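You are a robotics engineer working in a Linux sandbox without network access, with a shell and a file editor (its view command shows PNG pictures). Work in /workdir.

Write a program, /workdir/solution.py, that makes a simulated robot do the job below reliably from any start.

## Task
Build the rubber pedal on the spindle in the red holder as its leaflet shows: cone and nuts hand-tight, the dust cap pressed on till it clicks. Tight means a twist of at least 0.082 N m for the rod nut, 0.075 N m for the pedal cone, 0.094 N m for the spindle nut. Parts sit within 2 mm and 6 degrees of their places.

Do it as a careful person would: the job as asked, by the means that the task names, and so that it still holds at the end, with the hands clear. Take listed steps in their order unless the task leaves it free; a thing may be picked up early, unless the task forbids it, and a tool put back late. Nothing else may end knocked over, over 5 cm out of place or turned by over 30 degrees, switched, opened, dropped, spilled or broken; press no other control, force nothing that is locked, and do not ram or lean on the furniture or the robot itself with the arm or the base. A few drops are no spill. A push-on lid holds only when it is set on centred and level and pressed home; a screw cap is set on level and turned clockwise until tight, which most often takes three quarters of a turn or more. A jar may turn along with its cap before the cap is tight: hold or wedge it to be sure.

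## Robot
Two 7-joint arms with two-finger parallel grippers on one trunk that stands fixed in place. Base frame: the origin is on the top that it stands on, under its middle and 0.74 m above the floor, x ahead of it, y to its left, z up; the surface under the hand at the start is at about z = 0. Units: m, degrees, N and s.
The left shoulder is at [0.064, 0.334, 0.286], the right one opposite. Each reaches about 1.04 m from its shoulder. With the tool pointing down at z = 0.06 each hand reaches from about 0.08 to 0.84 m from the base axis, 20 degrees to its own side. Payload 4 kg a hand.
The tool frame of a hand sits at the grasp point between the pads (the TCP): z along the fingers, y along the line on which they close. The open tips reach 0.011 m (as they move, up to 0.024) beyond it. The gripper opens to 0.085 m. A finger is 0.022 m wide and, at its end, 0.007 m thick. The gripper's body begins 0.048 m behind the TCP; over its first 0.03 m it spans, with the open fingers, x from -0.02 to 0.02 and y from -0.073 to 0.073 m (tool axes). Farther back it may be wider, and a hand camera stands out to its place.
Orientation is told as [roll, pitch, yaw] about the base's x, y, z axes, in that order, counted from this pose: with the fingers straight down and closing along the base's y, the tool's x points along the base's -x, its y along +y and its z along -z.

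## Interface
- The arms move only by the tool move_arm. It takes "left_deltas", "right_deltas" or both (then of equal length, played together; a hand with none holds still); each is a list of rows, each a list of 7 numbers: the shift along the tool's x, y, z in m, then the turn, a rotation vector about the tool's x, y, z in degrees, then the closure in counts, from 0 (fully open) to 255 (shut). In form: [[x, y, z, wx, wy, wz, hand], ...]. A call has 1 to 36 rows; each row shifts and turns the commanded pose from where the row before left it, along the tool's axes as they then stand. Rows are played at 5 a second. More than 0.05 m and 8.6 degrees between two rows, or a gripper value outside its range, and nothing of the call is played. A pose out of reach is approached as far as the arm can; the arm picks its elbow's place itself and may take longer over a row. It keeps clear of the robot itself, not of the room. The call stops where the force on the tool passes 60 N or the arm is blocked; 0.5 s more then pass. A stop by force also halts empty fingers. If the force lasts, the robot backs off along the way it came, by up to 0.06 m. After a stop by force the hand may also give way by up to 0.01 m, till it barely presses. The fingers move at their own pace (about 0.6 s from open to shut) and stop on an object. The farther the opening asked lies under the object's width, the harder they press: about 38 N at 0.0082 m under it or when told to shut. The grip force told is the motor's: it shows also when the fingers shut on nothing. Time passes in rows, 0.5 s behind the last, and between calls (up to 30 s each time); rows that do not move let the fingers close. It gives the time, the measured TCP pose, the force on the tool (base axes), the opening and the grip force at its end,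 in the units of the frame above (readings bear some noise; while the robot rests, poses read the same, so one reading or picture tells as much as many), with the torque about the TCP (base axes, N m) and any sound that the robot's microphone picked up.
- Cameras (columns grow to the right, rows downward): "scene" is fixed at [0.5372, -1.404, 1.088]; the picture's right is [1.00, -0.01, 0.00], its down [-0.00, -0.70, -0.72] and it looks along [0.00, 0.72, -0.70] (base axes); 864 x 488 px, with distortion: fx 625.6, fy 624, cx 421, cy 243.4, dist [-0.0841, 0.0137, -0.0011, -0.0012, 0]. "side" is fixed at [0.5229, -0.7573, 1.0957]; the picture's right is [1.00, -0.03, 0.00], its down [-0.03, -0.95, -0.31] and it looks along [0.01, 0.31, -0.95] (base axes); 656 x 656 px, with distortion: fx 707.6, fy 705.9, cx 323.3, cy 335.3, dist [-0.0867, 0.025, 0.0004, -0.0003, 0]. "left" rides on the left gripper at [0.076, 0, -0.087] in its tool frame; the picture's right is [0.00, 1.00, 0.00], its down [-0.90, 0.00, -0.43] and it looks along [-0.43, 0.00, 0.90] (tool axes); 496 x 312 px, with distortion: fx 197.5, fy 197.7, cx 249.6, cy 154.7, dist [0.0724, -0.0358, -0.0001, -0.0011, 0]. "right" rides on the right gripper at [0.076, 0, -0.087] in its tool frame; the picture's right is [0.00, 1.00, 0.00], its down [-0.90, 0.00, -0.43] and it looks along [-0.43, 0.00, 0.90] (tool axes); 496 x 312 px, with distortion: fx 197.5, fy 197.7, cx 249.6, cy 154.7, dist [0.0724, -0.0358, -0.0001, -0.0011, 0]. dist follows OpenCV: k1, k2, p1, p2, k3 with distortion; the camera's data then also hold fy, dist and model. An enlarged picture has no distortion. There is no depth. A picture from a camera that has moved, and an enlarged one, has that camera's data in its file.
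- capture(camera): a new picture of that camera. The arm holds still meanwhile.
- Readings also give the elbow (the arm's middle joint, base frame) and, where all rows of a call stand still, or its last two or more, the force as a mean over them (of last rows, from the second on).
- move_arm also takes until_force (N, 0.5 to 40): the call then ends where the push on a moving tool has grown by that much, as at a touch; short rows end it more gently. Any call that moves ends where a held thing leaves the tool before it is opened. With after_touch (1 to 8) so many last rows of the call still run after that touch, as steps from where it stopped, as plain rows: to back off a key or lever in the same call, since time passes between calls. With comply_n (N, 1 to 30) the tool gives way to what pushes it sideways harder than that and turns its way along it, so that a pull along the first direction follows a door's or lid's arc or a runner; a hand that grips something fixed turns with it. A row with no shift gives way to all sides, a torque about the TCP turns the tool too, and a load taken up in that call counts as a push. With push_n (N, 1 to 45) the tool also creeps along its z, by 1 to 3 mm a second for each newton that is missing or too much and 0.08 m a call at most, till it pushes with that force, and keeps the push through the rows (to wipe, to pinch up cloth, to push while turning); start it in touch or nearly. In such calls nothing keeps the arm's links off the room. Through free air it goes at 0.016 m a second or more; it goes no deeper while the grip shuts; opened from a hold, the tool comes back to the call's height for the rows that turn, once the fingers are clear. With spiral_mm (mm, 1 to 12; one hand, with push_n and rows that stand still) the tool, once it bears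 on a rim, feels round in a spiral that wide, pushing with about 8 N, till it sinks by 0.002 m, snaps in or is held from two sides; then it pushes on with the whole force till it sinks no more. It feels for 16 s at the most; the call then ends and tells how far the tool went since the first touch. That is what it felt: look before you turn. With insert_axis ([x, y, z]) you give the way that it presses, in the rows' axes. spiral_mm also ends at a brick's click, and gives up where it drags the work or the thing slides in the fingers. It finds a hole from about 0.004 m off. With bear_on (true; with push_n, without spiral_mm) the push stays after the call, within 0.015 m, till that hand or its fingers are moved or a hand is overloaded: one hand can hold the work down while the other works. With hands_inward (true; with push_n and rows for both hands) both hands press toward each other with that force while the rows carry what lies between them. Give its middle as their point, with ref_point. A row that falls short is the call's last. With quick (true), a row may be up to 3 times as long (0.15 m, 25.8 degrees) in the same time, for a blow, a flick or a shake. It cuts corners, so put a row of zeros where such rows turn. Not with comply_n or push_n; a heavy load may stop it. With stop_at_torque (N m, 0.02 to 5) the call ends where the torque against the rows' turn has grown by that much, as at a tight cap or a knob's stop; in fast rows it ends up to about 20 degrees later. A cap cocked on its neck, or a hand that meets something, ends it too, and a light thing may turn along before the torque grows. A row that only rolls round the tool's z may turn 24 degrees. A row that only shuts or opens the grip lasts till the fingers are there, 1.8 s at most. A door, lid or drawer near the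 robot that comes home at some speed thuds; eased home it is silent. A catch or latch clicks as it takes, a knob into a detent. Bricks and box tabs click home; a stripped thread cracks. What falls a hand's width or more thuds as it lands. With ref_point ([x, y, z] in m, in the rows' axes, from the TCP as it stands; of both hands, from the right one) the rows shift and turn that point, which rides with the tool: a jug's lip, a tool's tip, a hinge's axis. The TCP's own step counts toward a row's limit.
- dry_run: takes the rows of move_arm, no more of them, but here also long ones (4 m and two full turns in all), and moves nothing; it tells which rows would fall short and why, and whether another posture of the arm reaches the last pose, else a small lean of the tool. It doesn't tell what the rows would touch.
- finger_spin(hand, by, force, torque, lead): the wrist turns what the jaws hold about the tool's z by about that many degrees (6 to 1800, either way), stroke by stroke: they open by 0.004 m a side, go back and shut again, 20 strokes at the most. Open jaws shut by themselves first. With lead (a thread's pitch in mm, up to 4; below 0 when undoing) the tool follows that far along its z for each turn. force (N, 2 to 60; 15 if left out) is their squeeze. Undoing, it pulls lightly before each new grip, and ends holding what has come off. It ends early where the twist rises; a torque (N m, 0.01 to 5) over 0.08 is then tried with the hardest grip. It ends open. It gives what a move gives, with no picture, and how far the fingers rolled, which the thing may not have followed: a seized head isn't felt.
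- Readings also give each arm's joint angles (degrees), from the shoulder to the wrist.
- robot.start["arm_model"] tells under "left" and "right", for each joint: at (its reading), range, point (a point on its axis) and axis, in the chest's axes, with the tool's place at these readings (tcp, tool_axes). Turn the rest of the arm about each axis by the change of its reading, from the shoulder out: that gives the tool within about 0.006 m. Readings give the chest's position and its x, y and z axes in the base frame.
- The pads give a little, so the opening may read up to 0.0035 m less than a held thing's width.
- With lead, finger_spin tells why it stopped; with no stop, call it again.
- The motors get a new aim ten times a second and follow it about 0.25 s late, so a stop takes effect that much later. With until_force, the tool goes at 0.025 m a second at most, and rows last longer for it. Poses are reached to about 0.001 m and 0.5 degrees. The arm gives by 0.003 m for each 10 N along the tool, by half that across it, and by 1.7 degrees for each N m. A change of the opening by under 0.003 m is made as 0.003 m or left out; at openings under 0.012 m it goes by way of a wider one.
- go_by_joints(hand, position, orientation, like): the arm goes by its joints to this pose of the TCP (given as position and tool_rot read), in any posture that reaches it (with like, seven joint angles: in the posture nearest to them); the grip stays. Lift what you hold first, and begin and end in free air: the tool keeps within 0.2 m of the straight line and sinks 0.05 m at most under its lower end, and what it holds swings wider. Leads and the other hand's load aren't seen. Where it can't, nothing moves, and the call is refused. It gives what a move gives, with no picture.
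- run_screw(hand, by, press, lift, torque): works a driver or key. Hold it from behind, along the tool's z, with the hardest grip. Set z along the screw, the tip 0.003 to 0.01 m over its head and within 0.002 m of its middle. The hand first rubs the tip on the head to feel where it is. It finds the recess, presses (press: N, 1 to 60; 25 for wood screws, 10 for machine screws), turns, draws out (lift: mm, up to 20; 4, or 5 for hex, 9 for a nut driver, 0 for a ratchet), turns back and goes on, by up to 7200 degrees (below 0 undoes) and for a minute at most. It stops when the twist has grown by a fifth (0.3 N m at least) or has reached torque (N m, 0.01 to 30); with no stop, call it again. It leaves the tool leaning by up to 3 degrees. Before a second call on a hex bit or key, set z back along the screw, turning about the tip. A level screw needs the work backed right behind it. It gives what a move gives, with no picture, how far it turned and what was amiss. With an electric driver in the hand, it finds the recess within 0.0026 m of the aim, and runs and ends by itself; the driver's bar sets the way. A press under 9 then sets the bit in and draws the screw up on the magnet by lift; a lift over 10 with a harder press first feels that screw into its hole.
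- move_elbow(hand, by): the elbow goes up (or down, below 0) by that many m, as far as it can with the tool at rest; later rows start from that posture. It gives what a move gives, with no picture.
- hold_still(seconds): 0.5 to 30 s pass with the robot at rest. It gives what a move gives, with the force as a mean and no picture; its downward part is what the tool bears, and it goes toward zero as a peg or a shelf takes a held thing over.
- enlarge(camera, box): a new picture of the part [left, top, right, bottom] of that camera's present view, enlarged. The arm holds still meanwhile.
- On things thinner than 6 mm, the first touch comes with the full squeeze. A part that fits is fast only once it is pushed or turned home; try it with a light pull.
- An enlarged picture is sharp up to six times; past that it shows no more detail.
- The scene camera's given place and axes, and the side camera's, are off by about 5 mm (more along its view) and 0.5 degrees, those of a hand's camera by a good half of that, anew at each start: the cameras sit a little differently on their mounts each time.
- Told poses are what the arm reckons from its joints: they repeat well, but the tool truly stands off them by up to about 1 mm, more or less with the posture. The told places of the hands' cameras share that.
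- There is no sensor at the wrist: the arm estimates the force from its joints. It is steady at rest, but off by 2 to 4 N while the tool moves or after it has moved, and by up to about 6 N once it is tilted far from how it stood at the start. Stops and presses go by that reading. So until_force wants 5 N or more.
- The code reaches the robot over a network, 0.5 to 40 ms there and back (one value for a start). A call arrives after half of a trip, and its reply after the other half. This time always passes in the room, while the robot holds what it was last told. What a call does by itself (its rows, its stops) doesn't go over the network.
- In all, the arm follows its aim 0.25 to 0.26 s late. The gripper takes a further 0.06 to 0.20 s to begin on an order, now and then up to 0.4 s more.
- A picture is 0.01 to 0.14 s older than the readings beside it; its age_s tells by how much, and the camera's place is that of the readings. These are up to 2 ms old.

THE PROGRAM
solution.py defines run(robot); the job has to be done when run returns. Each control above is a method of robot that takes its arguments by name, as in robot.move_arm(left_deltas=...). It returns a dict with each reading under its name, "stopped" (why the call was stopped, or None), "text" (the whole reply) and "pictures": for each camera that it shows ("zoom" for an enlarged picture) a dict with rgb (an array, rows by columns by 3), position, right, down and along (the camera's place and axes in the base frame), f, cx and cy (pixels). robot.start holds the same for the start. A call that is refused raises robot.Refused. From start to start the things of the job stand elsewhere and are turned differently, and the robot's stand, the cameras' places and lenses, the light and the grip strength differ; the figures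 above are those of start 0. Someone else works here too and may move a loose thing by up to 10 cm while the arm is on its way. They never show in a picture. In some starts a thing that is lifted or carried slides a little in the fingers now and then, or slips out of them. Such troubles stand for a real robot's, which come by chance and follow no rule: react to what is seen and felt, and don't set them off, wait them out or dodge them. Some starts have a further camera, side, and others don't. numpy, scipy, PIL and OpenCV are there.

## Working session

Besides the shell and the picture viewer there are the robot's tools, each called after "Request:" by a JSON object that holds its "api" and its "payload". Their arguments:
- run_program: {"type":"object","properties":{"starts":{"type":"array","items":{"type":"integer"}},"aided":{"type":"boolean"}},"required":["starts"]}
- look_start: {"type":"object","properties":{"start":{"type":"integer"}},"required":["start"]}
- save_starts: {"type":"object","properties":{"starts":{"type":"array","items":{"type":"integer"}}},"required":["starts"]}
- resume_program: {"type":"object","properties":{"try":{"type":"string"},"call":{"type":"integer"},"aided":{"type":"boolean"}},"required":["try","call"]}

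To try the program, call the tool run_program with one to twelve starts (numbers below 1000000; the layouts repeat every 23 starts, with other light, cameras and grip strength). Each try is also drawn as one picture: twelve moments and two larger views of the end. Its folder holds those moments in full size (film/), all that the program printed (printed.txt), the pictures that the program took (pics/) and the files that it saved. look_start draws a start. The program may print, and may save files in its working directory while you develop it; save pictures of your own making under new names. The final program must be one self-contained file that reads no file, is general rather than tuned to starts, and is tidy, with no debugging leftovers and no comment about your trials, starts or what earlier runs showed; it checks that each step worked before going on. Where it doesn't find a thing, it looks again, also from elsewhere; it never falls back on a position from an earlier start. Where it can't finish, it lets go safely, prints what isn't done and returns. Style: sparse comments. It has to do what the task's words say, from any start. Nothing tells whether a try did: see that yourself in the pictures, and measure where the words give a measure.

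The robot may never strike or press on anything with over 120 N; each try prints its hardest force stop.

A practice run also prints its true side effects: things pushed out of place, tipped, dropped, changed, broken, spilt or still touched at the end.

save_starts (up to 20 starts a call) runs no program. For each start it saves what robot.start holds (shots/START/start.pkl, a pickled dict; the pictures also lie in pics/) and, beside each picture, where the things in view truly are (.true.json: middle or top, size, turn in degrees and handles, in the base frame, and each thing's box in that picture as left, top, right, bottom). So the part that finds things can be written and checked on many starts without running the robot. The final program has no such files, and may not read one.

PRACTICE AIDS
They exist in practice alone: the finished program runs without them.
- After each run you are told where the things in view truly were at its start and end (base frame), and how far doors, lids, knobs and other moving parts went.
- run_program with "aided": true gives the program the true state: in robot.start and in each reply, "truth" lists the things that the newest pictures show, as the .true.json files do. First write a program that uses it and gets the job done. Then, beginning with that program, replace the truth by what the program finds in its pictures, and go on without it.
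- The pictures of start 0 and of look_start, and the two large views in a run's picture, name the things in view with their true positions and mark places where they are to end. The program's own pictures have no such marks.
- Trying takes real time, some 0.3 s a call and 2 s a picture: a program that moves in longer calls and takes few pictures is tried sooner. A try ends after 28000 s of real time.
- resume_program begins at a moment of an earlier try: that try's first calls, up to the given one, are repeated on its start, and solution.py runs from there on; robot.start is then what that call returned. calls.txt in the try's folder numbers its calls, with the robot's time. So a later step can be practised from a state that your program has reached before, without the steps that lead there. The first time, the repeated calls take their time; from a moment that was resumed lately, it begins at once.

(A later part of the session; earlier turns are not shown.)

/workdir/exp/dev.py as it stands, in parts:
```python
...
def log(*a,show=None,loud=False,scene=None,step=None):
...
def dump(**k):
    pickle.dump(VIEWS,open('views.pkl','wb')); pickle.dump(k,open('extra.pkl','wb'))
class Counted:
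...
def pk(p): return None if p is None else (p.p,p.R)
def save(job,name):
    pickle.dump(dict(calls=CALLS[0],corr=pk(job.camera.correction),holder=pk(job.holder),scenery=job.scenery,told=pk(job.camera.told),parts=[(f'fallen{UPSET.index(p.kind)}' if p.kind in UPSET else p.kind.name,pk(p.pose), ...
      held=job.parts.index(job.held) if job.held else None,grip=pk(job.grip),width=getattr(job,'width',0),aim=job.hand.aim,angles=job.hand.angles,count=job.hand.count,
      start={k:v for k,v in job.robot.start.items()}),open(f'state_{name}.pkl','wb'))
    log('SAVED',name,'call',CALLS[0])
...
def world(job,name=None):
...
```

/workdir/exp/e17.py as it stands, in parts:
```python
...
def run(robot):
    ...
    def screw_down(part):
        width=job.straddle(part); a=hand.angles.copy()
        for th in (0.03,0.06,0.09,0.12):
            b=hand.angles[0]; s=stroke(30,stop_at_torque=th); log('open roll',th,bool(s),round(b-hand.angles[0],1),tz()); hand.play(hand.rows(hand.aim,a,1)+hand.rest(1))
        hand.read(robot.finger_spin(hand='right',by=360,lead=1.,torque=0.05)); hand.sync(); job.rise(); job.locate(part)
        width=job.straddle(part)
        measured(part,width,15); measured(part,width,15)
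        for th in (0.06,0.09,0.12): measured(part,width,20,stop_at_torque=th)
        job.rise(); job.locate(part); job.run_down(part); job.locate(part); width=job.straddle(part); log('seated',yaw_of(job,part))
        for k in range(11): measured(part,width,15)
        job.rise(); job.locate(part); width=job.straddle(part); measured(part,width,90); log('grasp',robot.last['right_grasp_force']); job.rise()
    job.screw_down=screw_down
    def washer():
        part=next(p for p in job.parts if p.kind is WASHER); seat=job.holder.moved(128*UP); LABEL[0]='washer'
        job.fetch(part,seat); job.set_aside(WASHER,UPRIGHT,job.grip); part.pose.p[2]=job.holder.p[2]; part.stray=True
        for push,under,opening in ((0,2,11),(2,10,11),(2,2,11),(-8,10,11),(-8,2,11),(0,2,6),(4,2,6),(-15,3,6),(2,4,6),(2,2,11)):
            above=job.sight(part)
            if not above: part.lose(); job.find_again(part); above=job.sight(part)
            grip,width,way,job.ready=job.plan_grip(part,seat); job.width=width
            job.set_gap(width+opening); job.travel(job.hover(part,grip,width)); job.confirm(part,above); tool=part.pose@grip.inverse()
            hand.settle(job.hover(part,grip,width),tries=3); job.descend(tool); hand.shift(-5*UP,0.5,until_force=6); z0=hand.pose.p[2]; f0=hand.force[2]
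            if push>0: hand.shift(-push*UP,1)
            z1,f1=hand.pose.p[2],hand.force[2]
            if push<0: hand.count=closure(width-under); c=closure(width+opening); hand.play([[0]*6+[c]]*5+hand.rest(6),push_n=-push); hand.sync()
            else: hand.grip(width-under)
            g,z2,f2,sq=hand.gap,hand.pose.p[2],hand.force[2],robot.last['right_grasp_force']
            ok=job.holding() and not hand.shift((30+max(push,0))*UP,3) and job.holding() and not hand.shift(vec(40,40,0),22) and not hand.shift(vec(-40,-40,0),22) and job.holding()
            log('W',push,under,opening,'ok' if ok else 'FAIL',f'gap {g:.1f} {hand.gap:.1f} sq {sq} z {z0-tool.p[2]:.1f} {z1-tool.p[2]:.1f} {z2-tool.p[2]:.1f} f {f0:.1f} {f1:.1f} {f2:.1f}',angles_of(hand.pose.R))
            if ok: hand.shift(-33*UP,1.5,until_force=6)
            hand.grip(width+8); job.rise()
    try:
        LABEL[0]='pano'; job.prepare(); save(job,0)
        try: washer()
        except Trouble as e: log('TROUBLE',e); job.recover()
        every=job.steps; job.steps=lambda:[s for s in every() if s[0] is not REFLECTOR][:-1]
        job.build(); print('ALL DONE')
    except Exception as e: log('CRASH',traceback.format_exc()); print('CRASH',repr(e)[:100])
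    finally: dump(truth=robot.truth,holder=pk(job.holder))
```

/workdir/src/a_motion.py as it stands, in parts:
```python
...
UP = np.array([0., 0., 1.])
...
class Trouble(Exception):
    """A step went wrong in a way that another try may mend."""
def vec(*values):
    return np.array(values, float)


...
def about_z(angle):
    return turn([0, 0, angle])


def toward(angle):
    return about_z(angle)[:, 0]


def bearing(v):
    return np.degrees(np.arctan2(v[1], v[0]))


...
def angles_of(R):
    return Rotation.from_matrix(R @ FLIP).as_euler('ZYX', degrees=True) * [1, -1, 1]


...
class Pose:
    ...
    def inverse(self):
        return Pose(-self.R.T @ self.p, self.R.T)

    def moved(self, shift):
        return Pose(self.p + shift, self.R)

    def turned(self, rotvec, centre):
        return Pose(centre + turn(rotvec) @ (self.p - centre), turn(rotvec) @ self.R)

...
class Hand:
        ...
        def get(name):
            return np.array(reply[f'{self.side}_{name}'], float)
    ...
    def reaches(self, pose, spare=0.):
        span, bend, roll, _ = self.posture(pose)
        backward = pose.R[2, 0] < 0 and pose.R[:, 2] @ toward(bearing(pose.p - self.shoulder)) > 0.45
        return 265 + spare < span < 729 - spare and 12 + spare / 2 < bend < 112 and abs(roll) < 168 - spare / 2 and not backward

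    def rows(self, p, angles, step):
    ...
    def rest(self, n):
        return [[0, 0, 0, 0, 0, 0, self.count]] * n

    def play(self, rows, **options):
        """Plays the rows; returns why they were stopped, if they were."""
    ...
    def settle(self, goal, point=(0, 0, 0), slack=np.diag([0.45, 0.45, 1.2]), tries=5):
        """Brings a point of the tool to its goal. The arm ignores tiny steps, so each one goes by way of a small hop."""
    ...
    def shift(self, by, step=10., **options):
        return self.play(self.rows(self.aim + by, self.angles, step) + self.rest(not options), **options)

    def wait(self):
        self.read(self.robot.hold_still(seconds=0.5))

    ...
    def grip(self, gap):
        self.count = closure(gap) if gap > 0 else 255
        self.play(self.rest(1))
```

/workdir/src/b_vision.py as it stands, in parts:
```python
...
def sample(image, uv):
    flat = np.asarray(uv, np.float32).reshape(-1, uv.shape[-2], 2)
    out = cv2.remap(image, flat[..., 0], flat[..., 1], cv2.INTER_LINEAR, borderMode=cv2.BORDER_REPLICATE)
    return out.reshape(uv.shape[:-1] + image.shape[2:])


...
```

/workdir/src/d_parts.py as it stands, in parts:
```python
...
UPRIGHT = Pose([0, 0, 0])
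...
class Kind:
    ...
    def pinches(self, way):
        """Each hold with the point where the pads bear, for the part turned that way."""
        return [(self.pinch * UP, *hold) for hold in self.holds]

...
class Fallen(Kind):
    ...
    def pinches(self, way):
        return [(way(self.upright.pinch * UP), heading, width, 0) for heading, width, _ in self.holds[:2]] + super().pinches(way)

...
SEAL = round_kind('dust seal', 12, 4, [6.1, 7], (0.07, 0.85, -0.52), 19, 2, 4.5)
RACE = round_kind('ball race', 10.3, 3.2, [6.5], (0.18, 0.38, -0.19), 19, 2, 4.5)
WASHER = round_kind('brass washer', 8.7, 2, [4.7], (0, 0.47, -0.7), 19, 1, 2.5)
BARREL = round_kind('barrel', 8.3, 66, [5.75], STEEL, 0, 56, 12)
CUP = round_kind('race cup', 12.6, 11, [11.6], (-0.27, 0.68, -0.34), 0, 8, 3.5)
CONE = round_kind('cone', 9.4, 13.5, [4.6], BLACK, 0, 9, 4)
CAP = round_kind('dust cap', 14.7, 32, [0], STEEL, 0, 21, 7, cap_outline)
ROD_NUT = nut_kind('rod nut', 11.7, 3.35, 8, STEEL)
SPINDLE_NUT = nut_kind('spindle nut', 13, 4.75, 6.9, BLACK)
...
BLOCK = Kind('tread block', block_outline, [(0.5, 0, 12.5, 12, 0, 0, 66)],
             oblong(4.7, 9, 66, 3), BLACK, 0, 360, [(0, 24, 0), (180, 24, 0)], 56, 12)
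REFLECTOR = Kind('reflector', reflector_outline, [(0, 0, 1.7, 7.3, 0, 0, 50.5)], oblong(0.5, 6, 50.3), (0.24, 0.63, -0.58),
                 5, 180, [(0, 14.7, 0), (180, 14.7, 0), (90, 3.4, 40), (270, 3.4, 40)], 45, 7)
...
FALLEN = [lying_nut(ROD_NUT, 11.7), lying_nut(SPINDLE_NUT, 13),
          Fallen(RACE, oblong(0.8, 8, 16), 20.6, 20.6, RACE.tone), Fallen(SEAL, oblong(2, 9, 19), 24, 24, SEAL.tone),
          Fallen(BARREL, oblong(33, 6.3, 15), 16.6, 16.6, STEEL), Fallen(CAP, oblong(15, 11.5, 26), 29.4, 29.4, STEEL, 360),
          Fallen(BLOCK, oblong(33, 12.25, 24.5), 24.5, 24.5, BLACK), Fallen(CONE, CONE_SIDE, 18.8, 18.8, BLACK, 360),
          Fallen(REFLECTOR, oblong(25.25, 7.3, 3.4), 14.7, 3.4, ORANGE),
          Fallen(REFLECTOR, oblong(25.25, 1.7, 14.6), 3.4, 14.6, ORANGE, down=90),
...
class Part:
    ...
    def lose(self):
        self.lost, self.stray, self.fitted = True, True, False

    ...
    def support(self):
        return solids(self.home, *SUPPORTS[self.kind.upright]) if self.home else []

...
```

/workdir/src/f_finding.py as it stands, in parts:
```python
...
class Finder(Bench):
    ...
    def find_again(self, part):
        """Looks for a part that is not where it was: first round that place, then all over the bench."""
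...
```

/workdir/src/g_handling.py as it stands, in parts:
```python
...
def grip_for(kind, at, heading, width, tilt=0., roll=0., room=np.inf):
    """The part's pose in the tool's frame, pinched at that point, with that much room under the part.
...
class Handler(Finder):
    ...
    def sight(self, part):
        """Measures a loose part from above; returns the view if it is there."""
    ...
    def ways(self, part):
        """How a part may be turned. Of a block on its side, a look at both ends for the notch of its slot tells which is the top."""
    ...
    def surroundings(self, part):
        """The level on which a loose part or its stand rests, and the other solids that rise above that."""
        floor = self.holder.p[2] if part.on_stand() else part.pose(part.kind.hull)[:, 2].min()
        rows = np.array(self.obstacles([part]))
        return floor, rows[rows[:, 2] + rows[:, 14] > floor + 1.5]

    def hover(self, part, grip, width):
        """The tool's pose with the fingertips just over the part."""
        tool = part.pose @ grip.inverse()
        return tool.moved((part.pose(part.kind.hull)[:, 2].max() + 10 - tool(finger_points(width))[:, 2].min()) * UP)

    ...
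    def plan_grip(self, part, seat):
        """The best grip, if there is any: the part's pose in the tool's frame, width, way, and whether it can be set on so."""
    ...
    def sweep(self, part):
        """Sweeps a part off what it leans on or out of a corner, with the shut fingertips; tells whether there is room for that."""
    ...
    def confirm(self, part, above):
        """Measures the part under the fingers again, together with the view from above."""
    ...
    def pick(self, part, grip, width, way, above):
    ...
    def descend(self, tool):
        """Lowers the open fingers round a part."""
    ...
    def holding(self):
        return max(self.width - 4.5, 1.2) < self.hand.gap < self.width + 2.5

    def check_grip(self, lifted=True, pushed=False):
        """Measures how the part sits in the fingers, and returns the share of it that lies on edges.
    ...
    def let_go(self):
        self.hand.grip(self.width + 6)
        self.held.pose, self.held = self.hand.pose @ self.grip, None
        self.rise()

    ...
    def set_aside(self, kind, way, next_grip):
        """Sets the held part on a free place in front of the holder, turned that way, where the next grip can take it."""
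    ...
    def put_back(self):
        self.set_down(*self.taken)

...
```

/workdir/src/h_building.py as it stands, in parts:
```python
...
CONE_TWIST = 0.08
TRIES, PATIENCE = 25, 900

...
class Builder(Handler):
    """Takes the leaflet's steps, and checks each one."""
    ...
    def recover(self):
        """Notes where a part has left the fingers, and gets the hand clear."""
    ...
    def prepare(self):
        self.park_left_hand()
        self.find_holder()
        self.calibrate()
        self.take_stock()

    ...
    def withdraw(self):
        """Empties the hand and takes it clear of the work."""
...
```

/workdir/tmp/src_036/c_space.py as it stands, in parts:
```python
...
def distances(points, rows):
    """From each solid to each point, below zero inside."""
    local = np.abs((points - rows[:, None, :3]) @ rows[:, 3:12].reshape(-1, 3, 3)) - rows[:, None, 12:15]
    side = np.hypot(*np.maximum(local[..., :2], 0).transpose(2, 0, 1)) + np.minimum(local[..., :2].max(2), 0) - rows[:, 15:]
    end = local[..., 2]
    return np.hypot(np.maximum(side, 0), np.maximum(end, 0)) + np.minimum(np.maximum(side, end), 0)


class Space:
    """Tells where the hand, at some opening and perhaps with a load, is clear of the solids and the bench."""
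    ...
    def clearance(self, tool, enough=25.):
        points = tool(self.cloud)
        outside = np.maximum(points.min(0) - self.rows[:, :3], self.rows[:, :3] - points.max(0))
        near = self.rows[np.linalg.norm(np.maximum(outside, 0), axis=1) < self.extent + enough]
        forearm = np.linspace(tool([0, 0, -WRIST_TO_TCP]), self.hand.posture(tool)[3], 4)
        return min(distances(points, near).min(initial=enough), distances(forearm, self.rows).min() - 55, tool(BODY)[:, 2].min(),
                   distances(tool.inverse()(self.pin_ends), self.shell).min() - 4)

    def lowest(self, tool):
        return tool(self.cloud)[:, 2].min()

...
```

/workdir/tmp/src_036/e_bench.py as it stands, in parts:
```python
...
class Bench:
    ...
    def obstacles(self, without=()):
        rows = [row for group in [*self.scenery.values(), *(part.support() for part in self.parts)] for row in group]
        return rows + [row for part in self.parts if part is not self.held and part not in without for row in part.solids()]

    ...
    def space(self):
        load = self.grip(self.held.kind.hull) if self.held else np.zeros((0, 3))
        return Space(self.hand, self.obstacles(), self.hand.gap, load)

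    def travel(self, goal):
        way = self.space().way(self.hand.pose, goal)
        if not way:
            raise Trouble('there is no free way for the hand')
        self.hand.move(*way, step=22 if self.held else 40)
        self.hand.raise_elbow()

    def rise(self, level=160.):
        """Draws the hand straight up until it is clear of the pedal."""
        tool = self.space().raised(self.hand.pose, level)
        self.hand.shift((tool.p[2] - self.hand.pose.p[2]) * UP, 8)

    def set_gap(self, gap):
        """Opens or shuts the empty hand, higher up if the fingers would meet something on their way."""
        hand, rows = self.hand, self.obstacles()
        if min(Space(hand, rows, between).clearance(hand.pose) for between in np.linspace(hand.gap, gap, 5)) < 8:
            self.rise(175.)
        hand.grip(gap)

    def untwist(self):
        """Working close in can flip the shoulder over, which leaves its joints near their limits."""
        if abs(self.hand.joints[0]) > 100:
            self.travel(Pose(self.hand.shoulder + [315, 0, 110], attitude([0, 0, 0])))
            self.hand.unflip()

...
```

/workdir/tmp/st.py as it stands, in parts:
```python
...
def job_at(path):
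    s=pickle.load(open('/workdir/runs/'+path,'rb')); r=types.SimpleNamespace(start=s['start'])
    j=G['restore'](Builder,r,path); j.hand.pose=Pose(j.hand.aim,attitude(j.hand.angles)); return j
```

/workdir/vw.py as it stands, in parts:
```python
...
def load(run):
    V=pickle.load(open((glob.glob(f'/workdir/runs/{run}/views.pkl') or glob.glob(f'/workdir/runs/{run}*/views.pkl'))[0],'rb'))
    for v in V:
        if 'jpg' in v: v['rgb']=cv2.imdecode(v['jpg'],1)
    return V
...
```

```bash
cd /workdir && cat exp/juggle.py; ls shots | tr '\n' ' '; cat dv.sh; ./py - <<'EOF'
import pickle,glob
for s in range(20):
    try: d=pickle.load(open(f'shots/{s}/start.pkl','rb')); print(s,d['right_position'],end='; ')
    except Exception as e: print(s,'none')
EOF
```

```text
MINUTES=42; SEED=1; EXAMS=[]; SHIFTS=SHIFTS[:2]
SEATS={SEAL:(0,30),RACE:(0,34),INNER_PLATE:(0,38),BARREL:(0,41),BLOCK:(29,41),REFLECTOR:(37.2,56),OUTER_PLATE:(0,107),ROD_NUT:(29,110),CUP:(0,107),CONE:(0,114.7),WASHER:(0,128),SPINDLE_NUT:(0,130),CAP:(0,112)}
def run(robot):
    import traceback,random
    t0=time.time(); rng=random.Random(int(1e5*robot.start['right_position'][0])+SEED)
    robot=Counted(robot); job=Builder(robot); hand=job.hand
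    examine=job.examine; LAST=[None]; lp=job.leaning_poses
    def lps(views,*a): LAST[0]=views[0]; return lp(views,*a)
    job.leaning_poses=lps
    def nearest(kind,p):
        c=[t for t in robot.__dict__.get('seen',[]) if TRUE.get(t['name']) is kind.upright]
        return min(c,key=lambda t:np.linalg.norm(1000*np.array(t['centre'])-p),default=None)
    def examining(part,point):
        n=len(VIEWS); parts=[(f'fallen{UPSET.index(p.kind)}' if p.kind in UPSET else p.kind.name,pk(p.pose),pk(p.home),p.lost) for p in job.parts]
        out=examine(part,point); t=nearest(part.kind,point)
        EXAMS.append(dict(parts=parts,i=job.parts.index(part),point=point,views=list(range(n,len(VIEWS))),truth=t))
        if t: log('  TRUTH',job.holder.inverse()(1000*np.array(t['centre'])).round(1),'tilt',t['tilt'],'| off',(part.pose(part.kind.hull).mean(0)-1000*np.array(t['centre'])).round(1) if out else None)
        if t and np.linalg.norm((1000*np.array(t['centre'])-point)[:2])<15 and (t['tilt']<3 or t['tilt']>177) and part.kind.upright not in (BLOCK,BARREL,REFLECTOR,INNER_PLATE) and len(VIEWS)>n:
            k=part.kind.upright; k=next((x for x in UPSET if x.upright is k and x not in FALLEN),k) if t['tilt']>177 else k
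            if not out or part.kind is not k or part.pose.lean>5 or np.linalg.norm(part.pose(k.height/2*UP)-1000*np.array(t['centre']))>4:
                log('  RESCUE'); part.lay(k,Pose(1000*np.array(t['centre'])-k.height/2*UP,about_z(t['yaw'] if t['tilt']<3 or not out else part.pose.yaw))); out=LAST[0]
        return out
    job.examine=examining
    def drop(part,home,mode):
        space=job.space(); low=space.lowest(hand.pose); mid=(hand.pose@job.grip)(part.kind.hull).mean(0)
        for _ in range(300):
            if mode=='high':
                u=rng.random(); p=home*u+(1-u)*(job.holder.p-[40,0,0])+[rng.gauss(0,25),rng.gauss(0,25),0]; z=rng.uniform(105,165)
            else:
                rows=np.array(job.obstacles()); rows=rows[(rows[:,2]+rows[:,14]<24)]; row=rows[rng.randrange(len(rows))]
                p=row[:3]+[rng.uniform(-70,70),rng.uniform(-70,70),0]; d=distances(p[None]*[1,1,0]+[0,0,row[2]],row[None])[0,0]
                if not -2<d<part.kind.radius*0.7: continue
                z=row[2]+row[14]+rng.uniform(8,25)
            if job.holder.inverse()(p)[1]<-190: continue
            tool=hand.pose.turned(rng.uniform(-40,40)*UP,mid).moved((p-mid)*[1,1,0]+(z-low)*UP)
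            if hand.reaches(tool,4) and Space(hand,job.obstacles(),job.width+14).clearance(tool)>4 and space.clearance(tool)>4 and space.way(hand.pose,tool): break
        else: tool=hand.pose.moved(60*UP)
        if mode=='high':
            by=toward(rng.uniform(0,360))*25
            job.travel(tool); c=closure(job.width+14)
            rows=hand.rows(hand.aim+by*(space.passable([tool,tool.moved(by)],9)),hand.angles,12)+hand.rest(2); hand.play([r[:6]+[c] for r in rows]); hand.count=c
        else: job.travel(tool); hand.grip(job.width+14)
        log('DROP',part.kind.name,mode,job.holder.inverse()((hand.pose@job.grip).p)); hand.wait(); job.recover(); world(job,f'{CALLS[0]}')
    def fetch(part):
        x,z=SEATS[part.kind.upright]; seat=job.holder@Pose([x,0,z])
        for k in range(5):
            try:
                job.untwist(); job.fetch(part,seat); job.check_grip(); return True
            except (Trouble,robot.Refused) as e:
                log('TROUBLE',str(e)[:110]); world(job); job.recover()
                if 'not found again' in str(e): return False
    def invert(part):
        kind=next(k for k in FALLEN if k.upright is part.kind); inv=[k for k in UPSET if k.upright is part.kind][-1]
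        job.put_back(); part.stray=False; above=job.sight(part); up=part.kind; up.tilts=(50,)
        try: g,w,way,_=job.plan_grip(part,job.holder)
        finally: del up.tilts
        job.ready=False; job.pick(part,g,w,way,above)
        way=min((kind.ways[0]@Pose([0,0,0],about_z(a)) for a in range(360)),key=lambda w:(w@job.grip.inverse()).R[2,2])
        other=Pose(way.p*[-1,1,1],about_z(180)@way.R); at,_,width,_=kind.pinches(other)[0]
        job.set_aside(kind,way,grip_for(kind,at,180,width,-40,room=0)@other); log('LAID',up.name); world(job)
        above=job.sight(part)
        if not above or part.kind is not kind: return
        job.ways(part); part.way=None; job.ways(part); part.way=other; g,w,way,job.ready=job.plan_grip(part,job.holder); job.pick(part,g,w,way,above); job.relay(); log('INVERTED',up.name); world(job)
    try:
        LABEL[0]='pano'; job.prepare(); save(job,0)
        order=job.parts[:]; rng.shuffle(order); first=rng.choice([CAP,CAP,CUP,CONE]); order.sort(key=lambda p:p.kind is not first)
        for i,part in enumerate(order):
            if time.time()-t0>60*MINUTES: break
            LABEL[0]=part.kind.name; log('=== PART',part.kind.name); home=part.pose.p; ok=fetch(part)
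            try:
                for mode in (['invert'] if i==0 else [])+['high',rng.choice(['high','edge','edge'])]:
                    if not ok or time.time()-t0>60*MINUTES: break
                    t=time.time()
                    try: invert(part) if mode=='invert' else drop(part,home,mode)
                    except Trouble as e: log('TROUBLE in harness',e); job.recover()
                    ok=fetch(part); tr=nearest(part.kind,hand.pose.p); log('RESULT',part.kind.name,mode,'ok' if ok else 'FAIL',f'{time.time()-t:.0f}s',tr and tr['tilt'])
                if job.held:
                    if part.kind is REFLECTOR: job.put_back()
                    else: job.set_aside(part.kind,UPRIGHT,job.grip)
            except Trouble as e:
                log('TROUBLE in harness',e); job.recover()
                if job.held: job.let_go()
            if part.lost: job.parts.remove(part); job.scenery[f'x{i}']=part.support()
        job.withdraw(); world(job)
    except Exception as e: log('CRASH',traceback.format_exc()); print('CRASH',repr(e)[:100])
    finally: dump(exams=EXAMS,holder=pk(job.holder))
0 1 10 11 12 13 14 15 16 17 18 19 2 3 4 5 6 7 8 9 #!/bin/bash
cat src/*.py exp/dev.py exp/$1.py > /workdir/solution.py; python3 -m py_compile solution.py
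0 [0.4102, -0.474, 0.3711]; 1 [0.3872, -0.4928, 0.4073]; 2 [0.4217, -0.4641, 0.404]; 3 [0.3977, -0.4824, 0.3624]; 4 [0.445, -0.4851, 0.3515]; 5 [0.408, -0.4761, 0.3799]; 6 [0.4205, -0.4656, 0.3671]; 7 [0.4311, -0.4554, 0.3083]; 8 [0.3103, -0.4454, 0.3986]; 9 [0.4589, -0.4987, 0.3036]; 10 [0.4468, -0.605, 0.3088]; 11 [0.4235, -0.4833, 0.3873]; 12 [0.3075, -0.4477, 0.4059]; 13 [0.359, -0.5138, 0.3354]; 14 [0.3867, -0.4645, 0.3747]; 15 [0.3791, -0.5113, 0.3577]; 16 [0.3556, -0.5166, 0.3898]; 17 [0.3749, -0.503, 0.3763]; 18 [0.3973, -0.4243, 0.3292]; 19 [0.3657, -0.5092, 0.3484]; 
```

```bash
cd /workdir && cat > exp/e18.py <<'EOF'
MODES={4102:'B',3872:'B',4217:'B',3977:'B',4450:'B',4080:'W',4205:'W',4311:'W',3103:'L',4589:'L',4468:'L',4235:'L'}
SEATS={SEAL:(0,30),RACE:(0,34),BARREL:(0,41),BLOCK:(29,41),REFLECTOR:(37.2,56),ROD_NUT:(29,110),CUP:(0,107),CONE:(0,114.7),WASHER:(0,128),SPINDLE_NUT:(0,130),CAP:(0,112)}
LIMIT=1400
def run(robot):
    import traceback,random
    key=int(round(1e4*robot.start['right_position'][0])); mode=MODES.get(key,'B'); rng=random.Random(key)
    robot=Counted(robot); job=Builder(robot); hand=job.hand
    def seat_of(part): x,z=SEATS[part.kind.upright]; return job.holder@Pose([x,0,z])
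    def fetch(part,budget=400):
        t=hand.time
        while hand.time<min(t+budget,LIMIT+150):
            try: job.untwist(); job.fetch(part,seat_of(part)); job.check_grip(); return True
            except (Trouble,robot.Refused) as e:
                log('TROUBLE',str(e)[:110]); world(job); job.recover()
                if 'not found again' in str(e): return False
    def washer():
        part=next(p for p in job.parts if p.kind is WASHER); seat=seat_of(part); LABEL[0]='washer'
        fetch(part); job.set_aside(WASHER,UPRIGHT,job.grip); part.pose.p[2]=job.holder.p[2]
        trials=[(t,p,o) for t in (30,45,58) for p,o in ((0,11),(0,4),(1.5,11),(-0.7,11))]+[(15,0,4),(15,-0.7,11),(0,-0.7,4)]
        for tilt,push,opening in rng.sample(trials,len(trials))*3:
            if hand.time>LIMIT-100: break
            try:
                part.stray=False; above=job.sight(part)
                if not above: part.lose(); job.find_again(part); above=job.sight(part)
                part.pose.p[2]=job.holder.p[2]
                WASHER.tilts=(tilt,); plan=job.plan_grip(part,seat); del WASHER.tilts
                if not plan: log('W',tilt,'no plan'); continue
                grip,width,way,job.ready=plan; job.width=width
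                job.set_gap(width+opening); job.travel(job.hover(part,grip,width)); job.confirm(part,above); part.pose.p[2]=job.holder.p[2]; tool=part.pose@grip.inverse()
                hand.settle(job.hover(part,grip,width),tries=3); job.descend(tool); hand.shift(-5*UP,0.5,until_force=6); z0=hand.pose.p[2]; f0=hand.force[2]
                if push>0: hand.shift(-push*UP,1)
                if push<0: hand.play(hand.rows(hand.aim+3*UP,hand.angles,3)+hand.rest(1)+hand.rows(hand.aim-(3+push)*UP,hand.angles,1.5)+hand.rest(1))
                z1,f1=hand.pose.p[2],hand.force[2]; hand.grip(width-10)
                g,z2,f2,sq=hand.gap,hand.pose.p[2],hand.force[2],robot.last['right_grasp_force']
                ok=job.holding() and not hand.shift(25*UP,3) and job.holding() and not hand.shift(vec(30,0,30),22) and not hand.shift(vec(-30,0,-30),22) and job.holding()
                log('W',tilt,push,opening,'ok' if ok else 'FAIL',f'gap {g:.1f} {hand.gap:.1f} sq {sq} z {z0-tool.p[2]:.1f} {z1-tool.p[2]:.1f} {z2-tool.p[2]:.1f} f {f0:.1f} {f1:.1f} {f2:.1f}',angles_of(hand.pose.R).round(),'ready',job.ready)
                if ok: hand.shift(-28*UP,1.5,until_force=6)
                hand.grip(width+8); job.rise(60)
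            except Trouble as e: log('TROUBLE',e); job.recover()
        part.stray=True; job.sight(part); world(job); log('SWEEP',job.sweep(part),job.holder.inverse()(part.pose.p)); world(job)
    def lay(part):
        up=part.kind; kind=next(k for k in FALLEN if k.upright is up); above=job.sight(part); up.tilts=(45,40,35)
        try: g,w,way,_=job.plan_grip(part,job.holder)
        finally: del up.tilts
        job.ready=False; job.pick(part,g,w,way,above)
        way=min((kind.ways[0]@Pose([0,0,0],about_z(a)) for a in range(360)),key=lambda w:(w@job.grip.inverse()).R[2,2])
        at,_,width,_=kind.pinches(way)[0]
        job.set_aside(kind,way,grip_for(kind,at,bearing(way.R[:,2]),width,-40,room=0)@way)
    def corner(part):
        fetch(part); space=job.space(); rows=np.array(job.scenery['leaflet'][:1]+job.scenery['holder'][:1]+[r for p in job.parts for r in p.support()])
        for k in range(600):
            row=rows[0] if k<400 and part.kind is not REFLECTOR else rows[rng.randrange(1,len(rows))]
            p=job.holder(vec(rng.uniform(-250,150),rng.uniform(-170,200),0)); d=distances(p[None]+3*UP,row[None])[0,0]
            if not 0<d<part.kind.radius+3: continue
            tool=(Pose(p,about_z(rng.uniform(0,360)))@job.grip.inverse()); tool=Pose(tool.p,tool.R)
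            mid=(tool@job.grip).p; tool=tool.turned(rng.uniform(0,50)*toward(bearing(p-hand.shoulder)-90),mid); tool=tool.moved((rng.uniform(12,40)-space.lowest(tool))*UP)
            if hand.reaches(tool,4) and Space(hand,job.obstacles(),job.width+10).clearance(tool)>5 and space.clearance(tool)>3 and space.way(hand.pose,tool): break
        else: raise Trouble('no corner')
        job.travel(tool); hand.grip(job.width+10); hand.wait(); job.recover()
    def lying():
        a=[(ROD_NUT,lay),(RACE,lay),(SPINDLE_NUT,lay),(SEAL,lay),(ROD_NUT,lay)]; b=[(CONE,corner),(REFLECTOR,corner),(CUP,corner),(RACE,corner),(REFLECTOR,corner)]
        rng.shuffle(a); rng.shuffle(b); used=[]
        for kind,how in [x for pair in zip(a,b) for x in pair]:
            if hand.time>LIMIT-150: break
            part=next(p for p in job.parts if p.kind is kind and p not in used); used.append(part); LABEL[0]=kind.name; log('=== PART',kind.name,how.__name__)
            try:
                how(part); log('LAID'); world(job,f'{CALLS[0]}'); part.lose(); t=hand.time
                ok=fetch(part); log('RESULT',kind.name,how.__name__,'ok' if ok else 'FAIL',f'{hand.time-t:.0f}s')
                if job.held: job.put_back() if kind is REFLECTOR else job.set_aside(part.kind,UPRIGHT,job.grip)
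            except Trouble as e:
                log('TROUBLE in harness',e); job.recover()
                if job.held: job.let_go()
            job.misses=0
            if part.lost: job.parts.remove(part); job.scenery[f'x{len(used)}']=part.support()
    try:
        try:
            LABEL[0]='pano'; job.prepare(); save(job,0); print('mode',mode)
            {'B':job.build,'W':washer,'L':lying}[mode](); print('ALL DONE',hand.time)
        except (Trouble,robot.Refused) as e: log('GAVE UP',job.done,e,loud=True)
        job.withdraw(); world(job)
    except Exception as e: log('CRASH',traceback.format_exc()); print('CRASH',repr(e)[:100])
    finally: dump(truth=robot.truth,holder=pk(job.holder))
EOF
sed -i 's/^TRIES, PATIENCE = 25, 900/TRIES, PATIENCE = 25, 900/' src/h_building.py; grep -n DEBUG src/*.py; cat > tmp/t71.py <<'EOF'
# offline: sweeps and grips for odd poses
from tmp.st import *
j=job_at('035_start50/state_13.pkl'); j.hand.joints=np.zeros(7); j.hand.gap=85
def part_of(k): return next(p for p in j.parts if p.kind.upright is k and not p.fitted)
class Stop(Exception): pass
def stop(*a): raise Stop
j.set_gap=stop
def fallen(k): return next(f for f in FALLEN if f.upright is k)
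for k,kind,p,yaw in [(CONE,fallen(CONE),(87,124,0),-119+45),(CONE,fallen(CONE),(87,124,0),0),(CONE,CONE,(87,124,0),0),(CONE,CONE,(0,-46,0),0),(WASHER,WASHER,(0,-45,0),0),(WASHER,WASHER,(-100,125,0),0),(SPINDLE_NUT,fallen(SPINDLE_NUT),(100,-100,0),20),(SPINDLE_NUT,fallen(SPINDLE_NUT),(100,-100,0),110),(SPINDLE_NUT,SPINDLE_NUT,(150,130,0),110)]:
    part=part_of(k); keep=(part.kind,part.pose); part.stray=True; part.lay(kind,j.holder@Pose(p,about_z(yaw)))
    print('--',k.name,type(kind).__name__,p,yaw,'room',distances(part.pose(kind.hull),j.surroundings(part)[1]).min().round(1))
    t=time.time(); plan=j.plan_grip(part,j.holder.moved(114*UP)); t1=time.time()
    try: print(j.sweep(part))
    except Stop: pass
    print(f'{t1-t:.1f}s {time.time()-t1:.1f}s'); part.lay(*keep)
EOF
OMP_NUM_THREADS=1 ./py tmp/t71.py
```

```text
-- cone Fallen (87, 124, 0) -74 room 1.7
sweep [-23.18  -4.15   0.  ] [30. 30. -0.]
0.4s 2.2s
-- cone Fallen (87, 124, 0) 0 room 1.3
sweep [ 47.34 -10.59   0.  ] [-30.  15.  -0.]
0.4s 2.5s
-- cone Kind (87, 124, 0) 0 room 1.7
grip cone Kind 67.8 [44.97 45.    0.  ] 18.8 ready True slant 45.0
sweep [ 47.34 -10.59   0.  ] [-30.  15.  -0.]
3.4s 2.6s
-- cone Kind (0, -46, 0) 0 room 2.3
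grip cone Kind 41.96 [44.97 25.    0.  ] 18.8 ready True slant 25.0
sweep [-42.96 -22.52   0.  ] [45. 45.  0.]
5.0s 5.4s
-- brass washer Kind (0, -45, 0) 0 room 2.0
grip brass washer Kind 70.58 [44.97 30.    0.  ] 17.4 ready True slant 30.0
sweep [-42.96 -22.52   0.  ] [45. 45.  0.]
7.2s 5.6s
-- brass washer Kind (-100, 125, 0) 0 room -1.6
sweep [-23.47   1.99   0.  ] [105.  -0.   0.]
4.4s 1.7s
-- spindle nut Fallen (100, -100, 0) 20 room 13.7
sweep [-42.45  24.48   0.  ] [15. -0.  0.]
0.6s 1.9s
-- spindle nut Fallen (100, -100, 0) 110 room 13.2
sweep [-42.45  24.48   0.  ] [15. -0.  0.]
1.0s 2.1s
-- spindle nut Kind (150, 130, 0) 110 room -0.3
grip spindle nut Kind 121.05 [44.97 60.   -0.  ] 14.69 ready True slant 60.0
sweep [-42.96 -22.52   0.  ] [45. 45.  0.]
4.8s 1.8s
```

```bash
cd /workdir && sed -i 's/^for k,kind,p,yaw in \[.*\]:$/for k,kind,p,yaw in [(SPINDLE_NUT,fallen(SPINDLE_NUT),(20,-110,0),y) for y in (0,45,90,135)]+[(SPINDLE_NUT,fallen(SPINDLE_NUT),(100,-100,0),20)]:/' tmp/t71.py && cat >> tmp/t71.py <<'EOF'
for p in j.parts:
    if not p.fitted: print(p.kind.name,j.holder.inverse()(p.pose.p).round())
EOF
OMP_NUM_THREADS=1 ./py tmp/t71.py; OMP_NUM_THREADS=1 ./py tmp/t33.py "runs/030_start[0-3]/state_0.pkl" | tail -12
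```

```text
-- spindle nut Fallen (20, -110, 0) 0 room 45.9
grip spindle nut Fallen 218.8 [-45.03 -35.    -0.  ] 15.01 ready False slant 55.0
sweep [-12.01  20.78   0.  ] [-15.  -0.   0.]
0.1s 2.5s
-- spindle nut Fallen (20, -110, 0) 45 room 43.0
grip spindle nut Fallen 250.39 [-0.03 -0.    0.  ] 15.01 ready False slant 90.0
sweep [-12.01  20.78   0.  ] [-15.  -0.   0.]
0.2s 2.6s
-- spindle nut Fallen (20, -110, 0) 90 room 43.1
grip spindle nut Fallen 219.76 [-135.03  -35.      0.  ] 15.01 ready False slant 55.0
sweep [-12.01  20.78   0.  ] [-15.  -0.   0.]
0.2s 2.6s
-- spindle nut Fallen (20, -110, 0) 135 room 45.1
grip spindle nut Fallen 225.44 [-90.03 -35.     0.  ] 15.01 ready False slant 55.0
sweep [-12.01  20.78   0.  ] [-15.  -0.   0.]
0.2s 2.5s
-- spindle nut Fallen (100, -100, 0) 20 room 13.7
sweep [-42.45  24.48   0.  ] [15. -0.  0.]
0.8s 2.2s
cone [144.  78.  -0.]
brass washer [-142. -145.   19.]
spindle nut [  36. -183.   -0.]
dust cap [  82. -131.    0.]
030_start2/state_0.pkl
    outer plate@[ 919. -447.] c84 [-59.  45.   4.] w26 above 0 seat [-45.  45.   4.] 0s
    race cup@[1011. -368.] c71 [25. 60.  0.] w25 above 0 seat [-65.  60.   0.] 2s
```

```bash
cd /workdir && ./dv.sh e18 && python3 tidy.py tmp/final.py && cp -r src tmp/src_037
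```

```text
unused in inner_plate_outline {'eye'}
unused in outer_plate_outline {'eye'}
unused in block_top_outline {'eye'}
unused in pinches {'way'}
once: run
1956 lines; longest 156 ; over 140: 4
```

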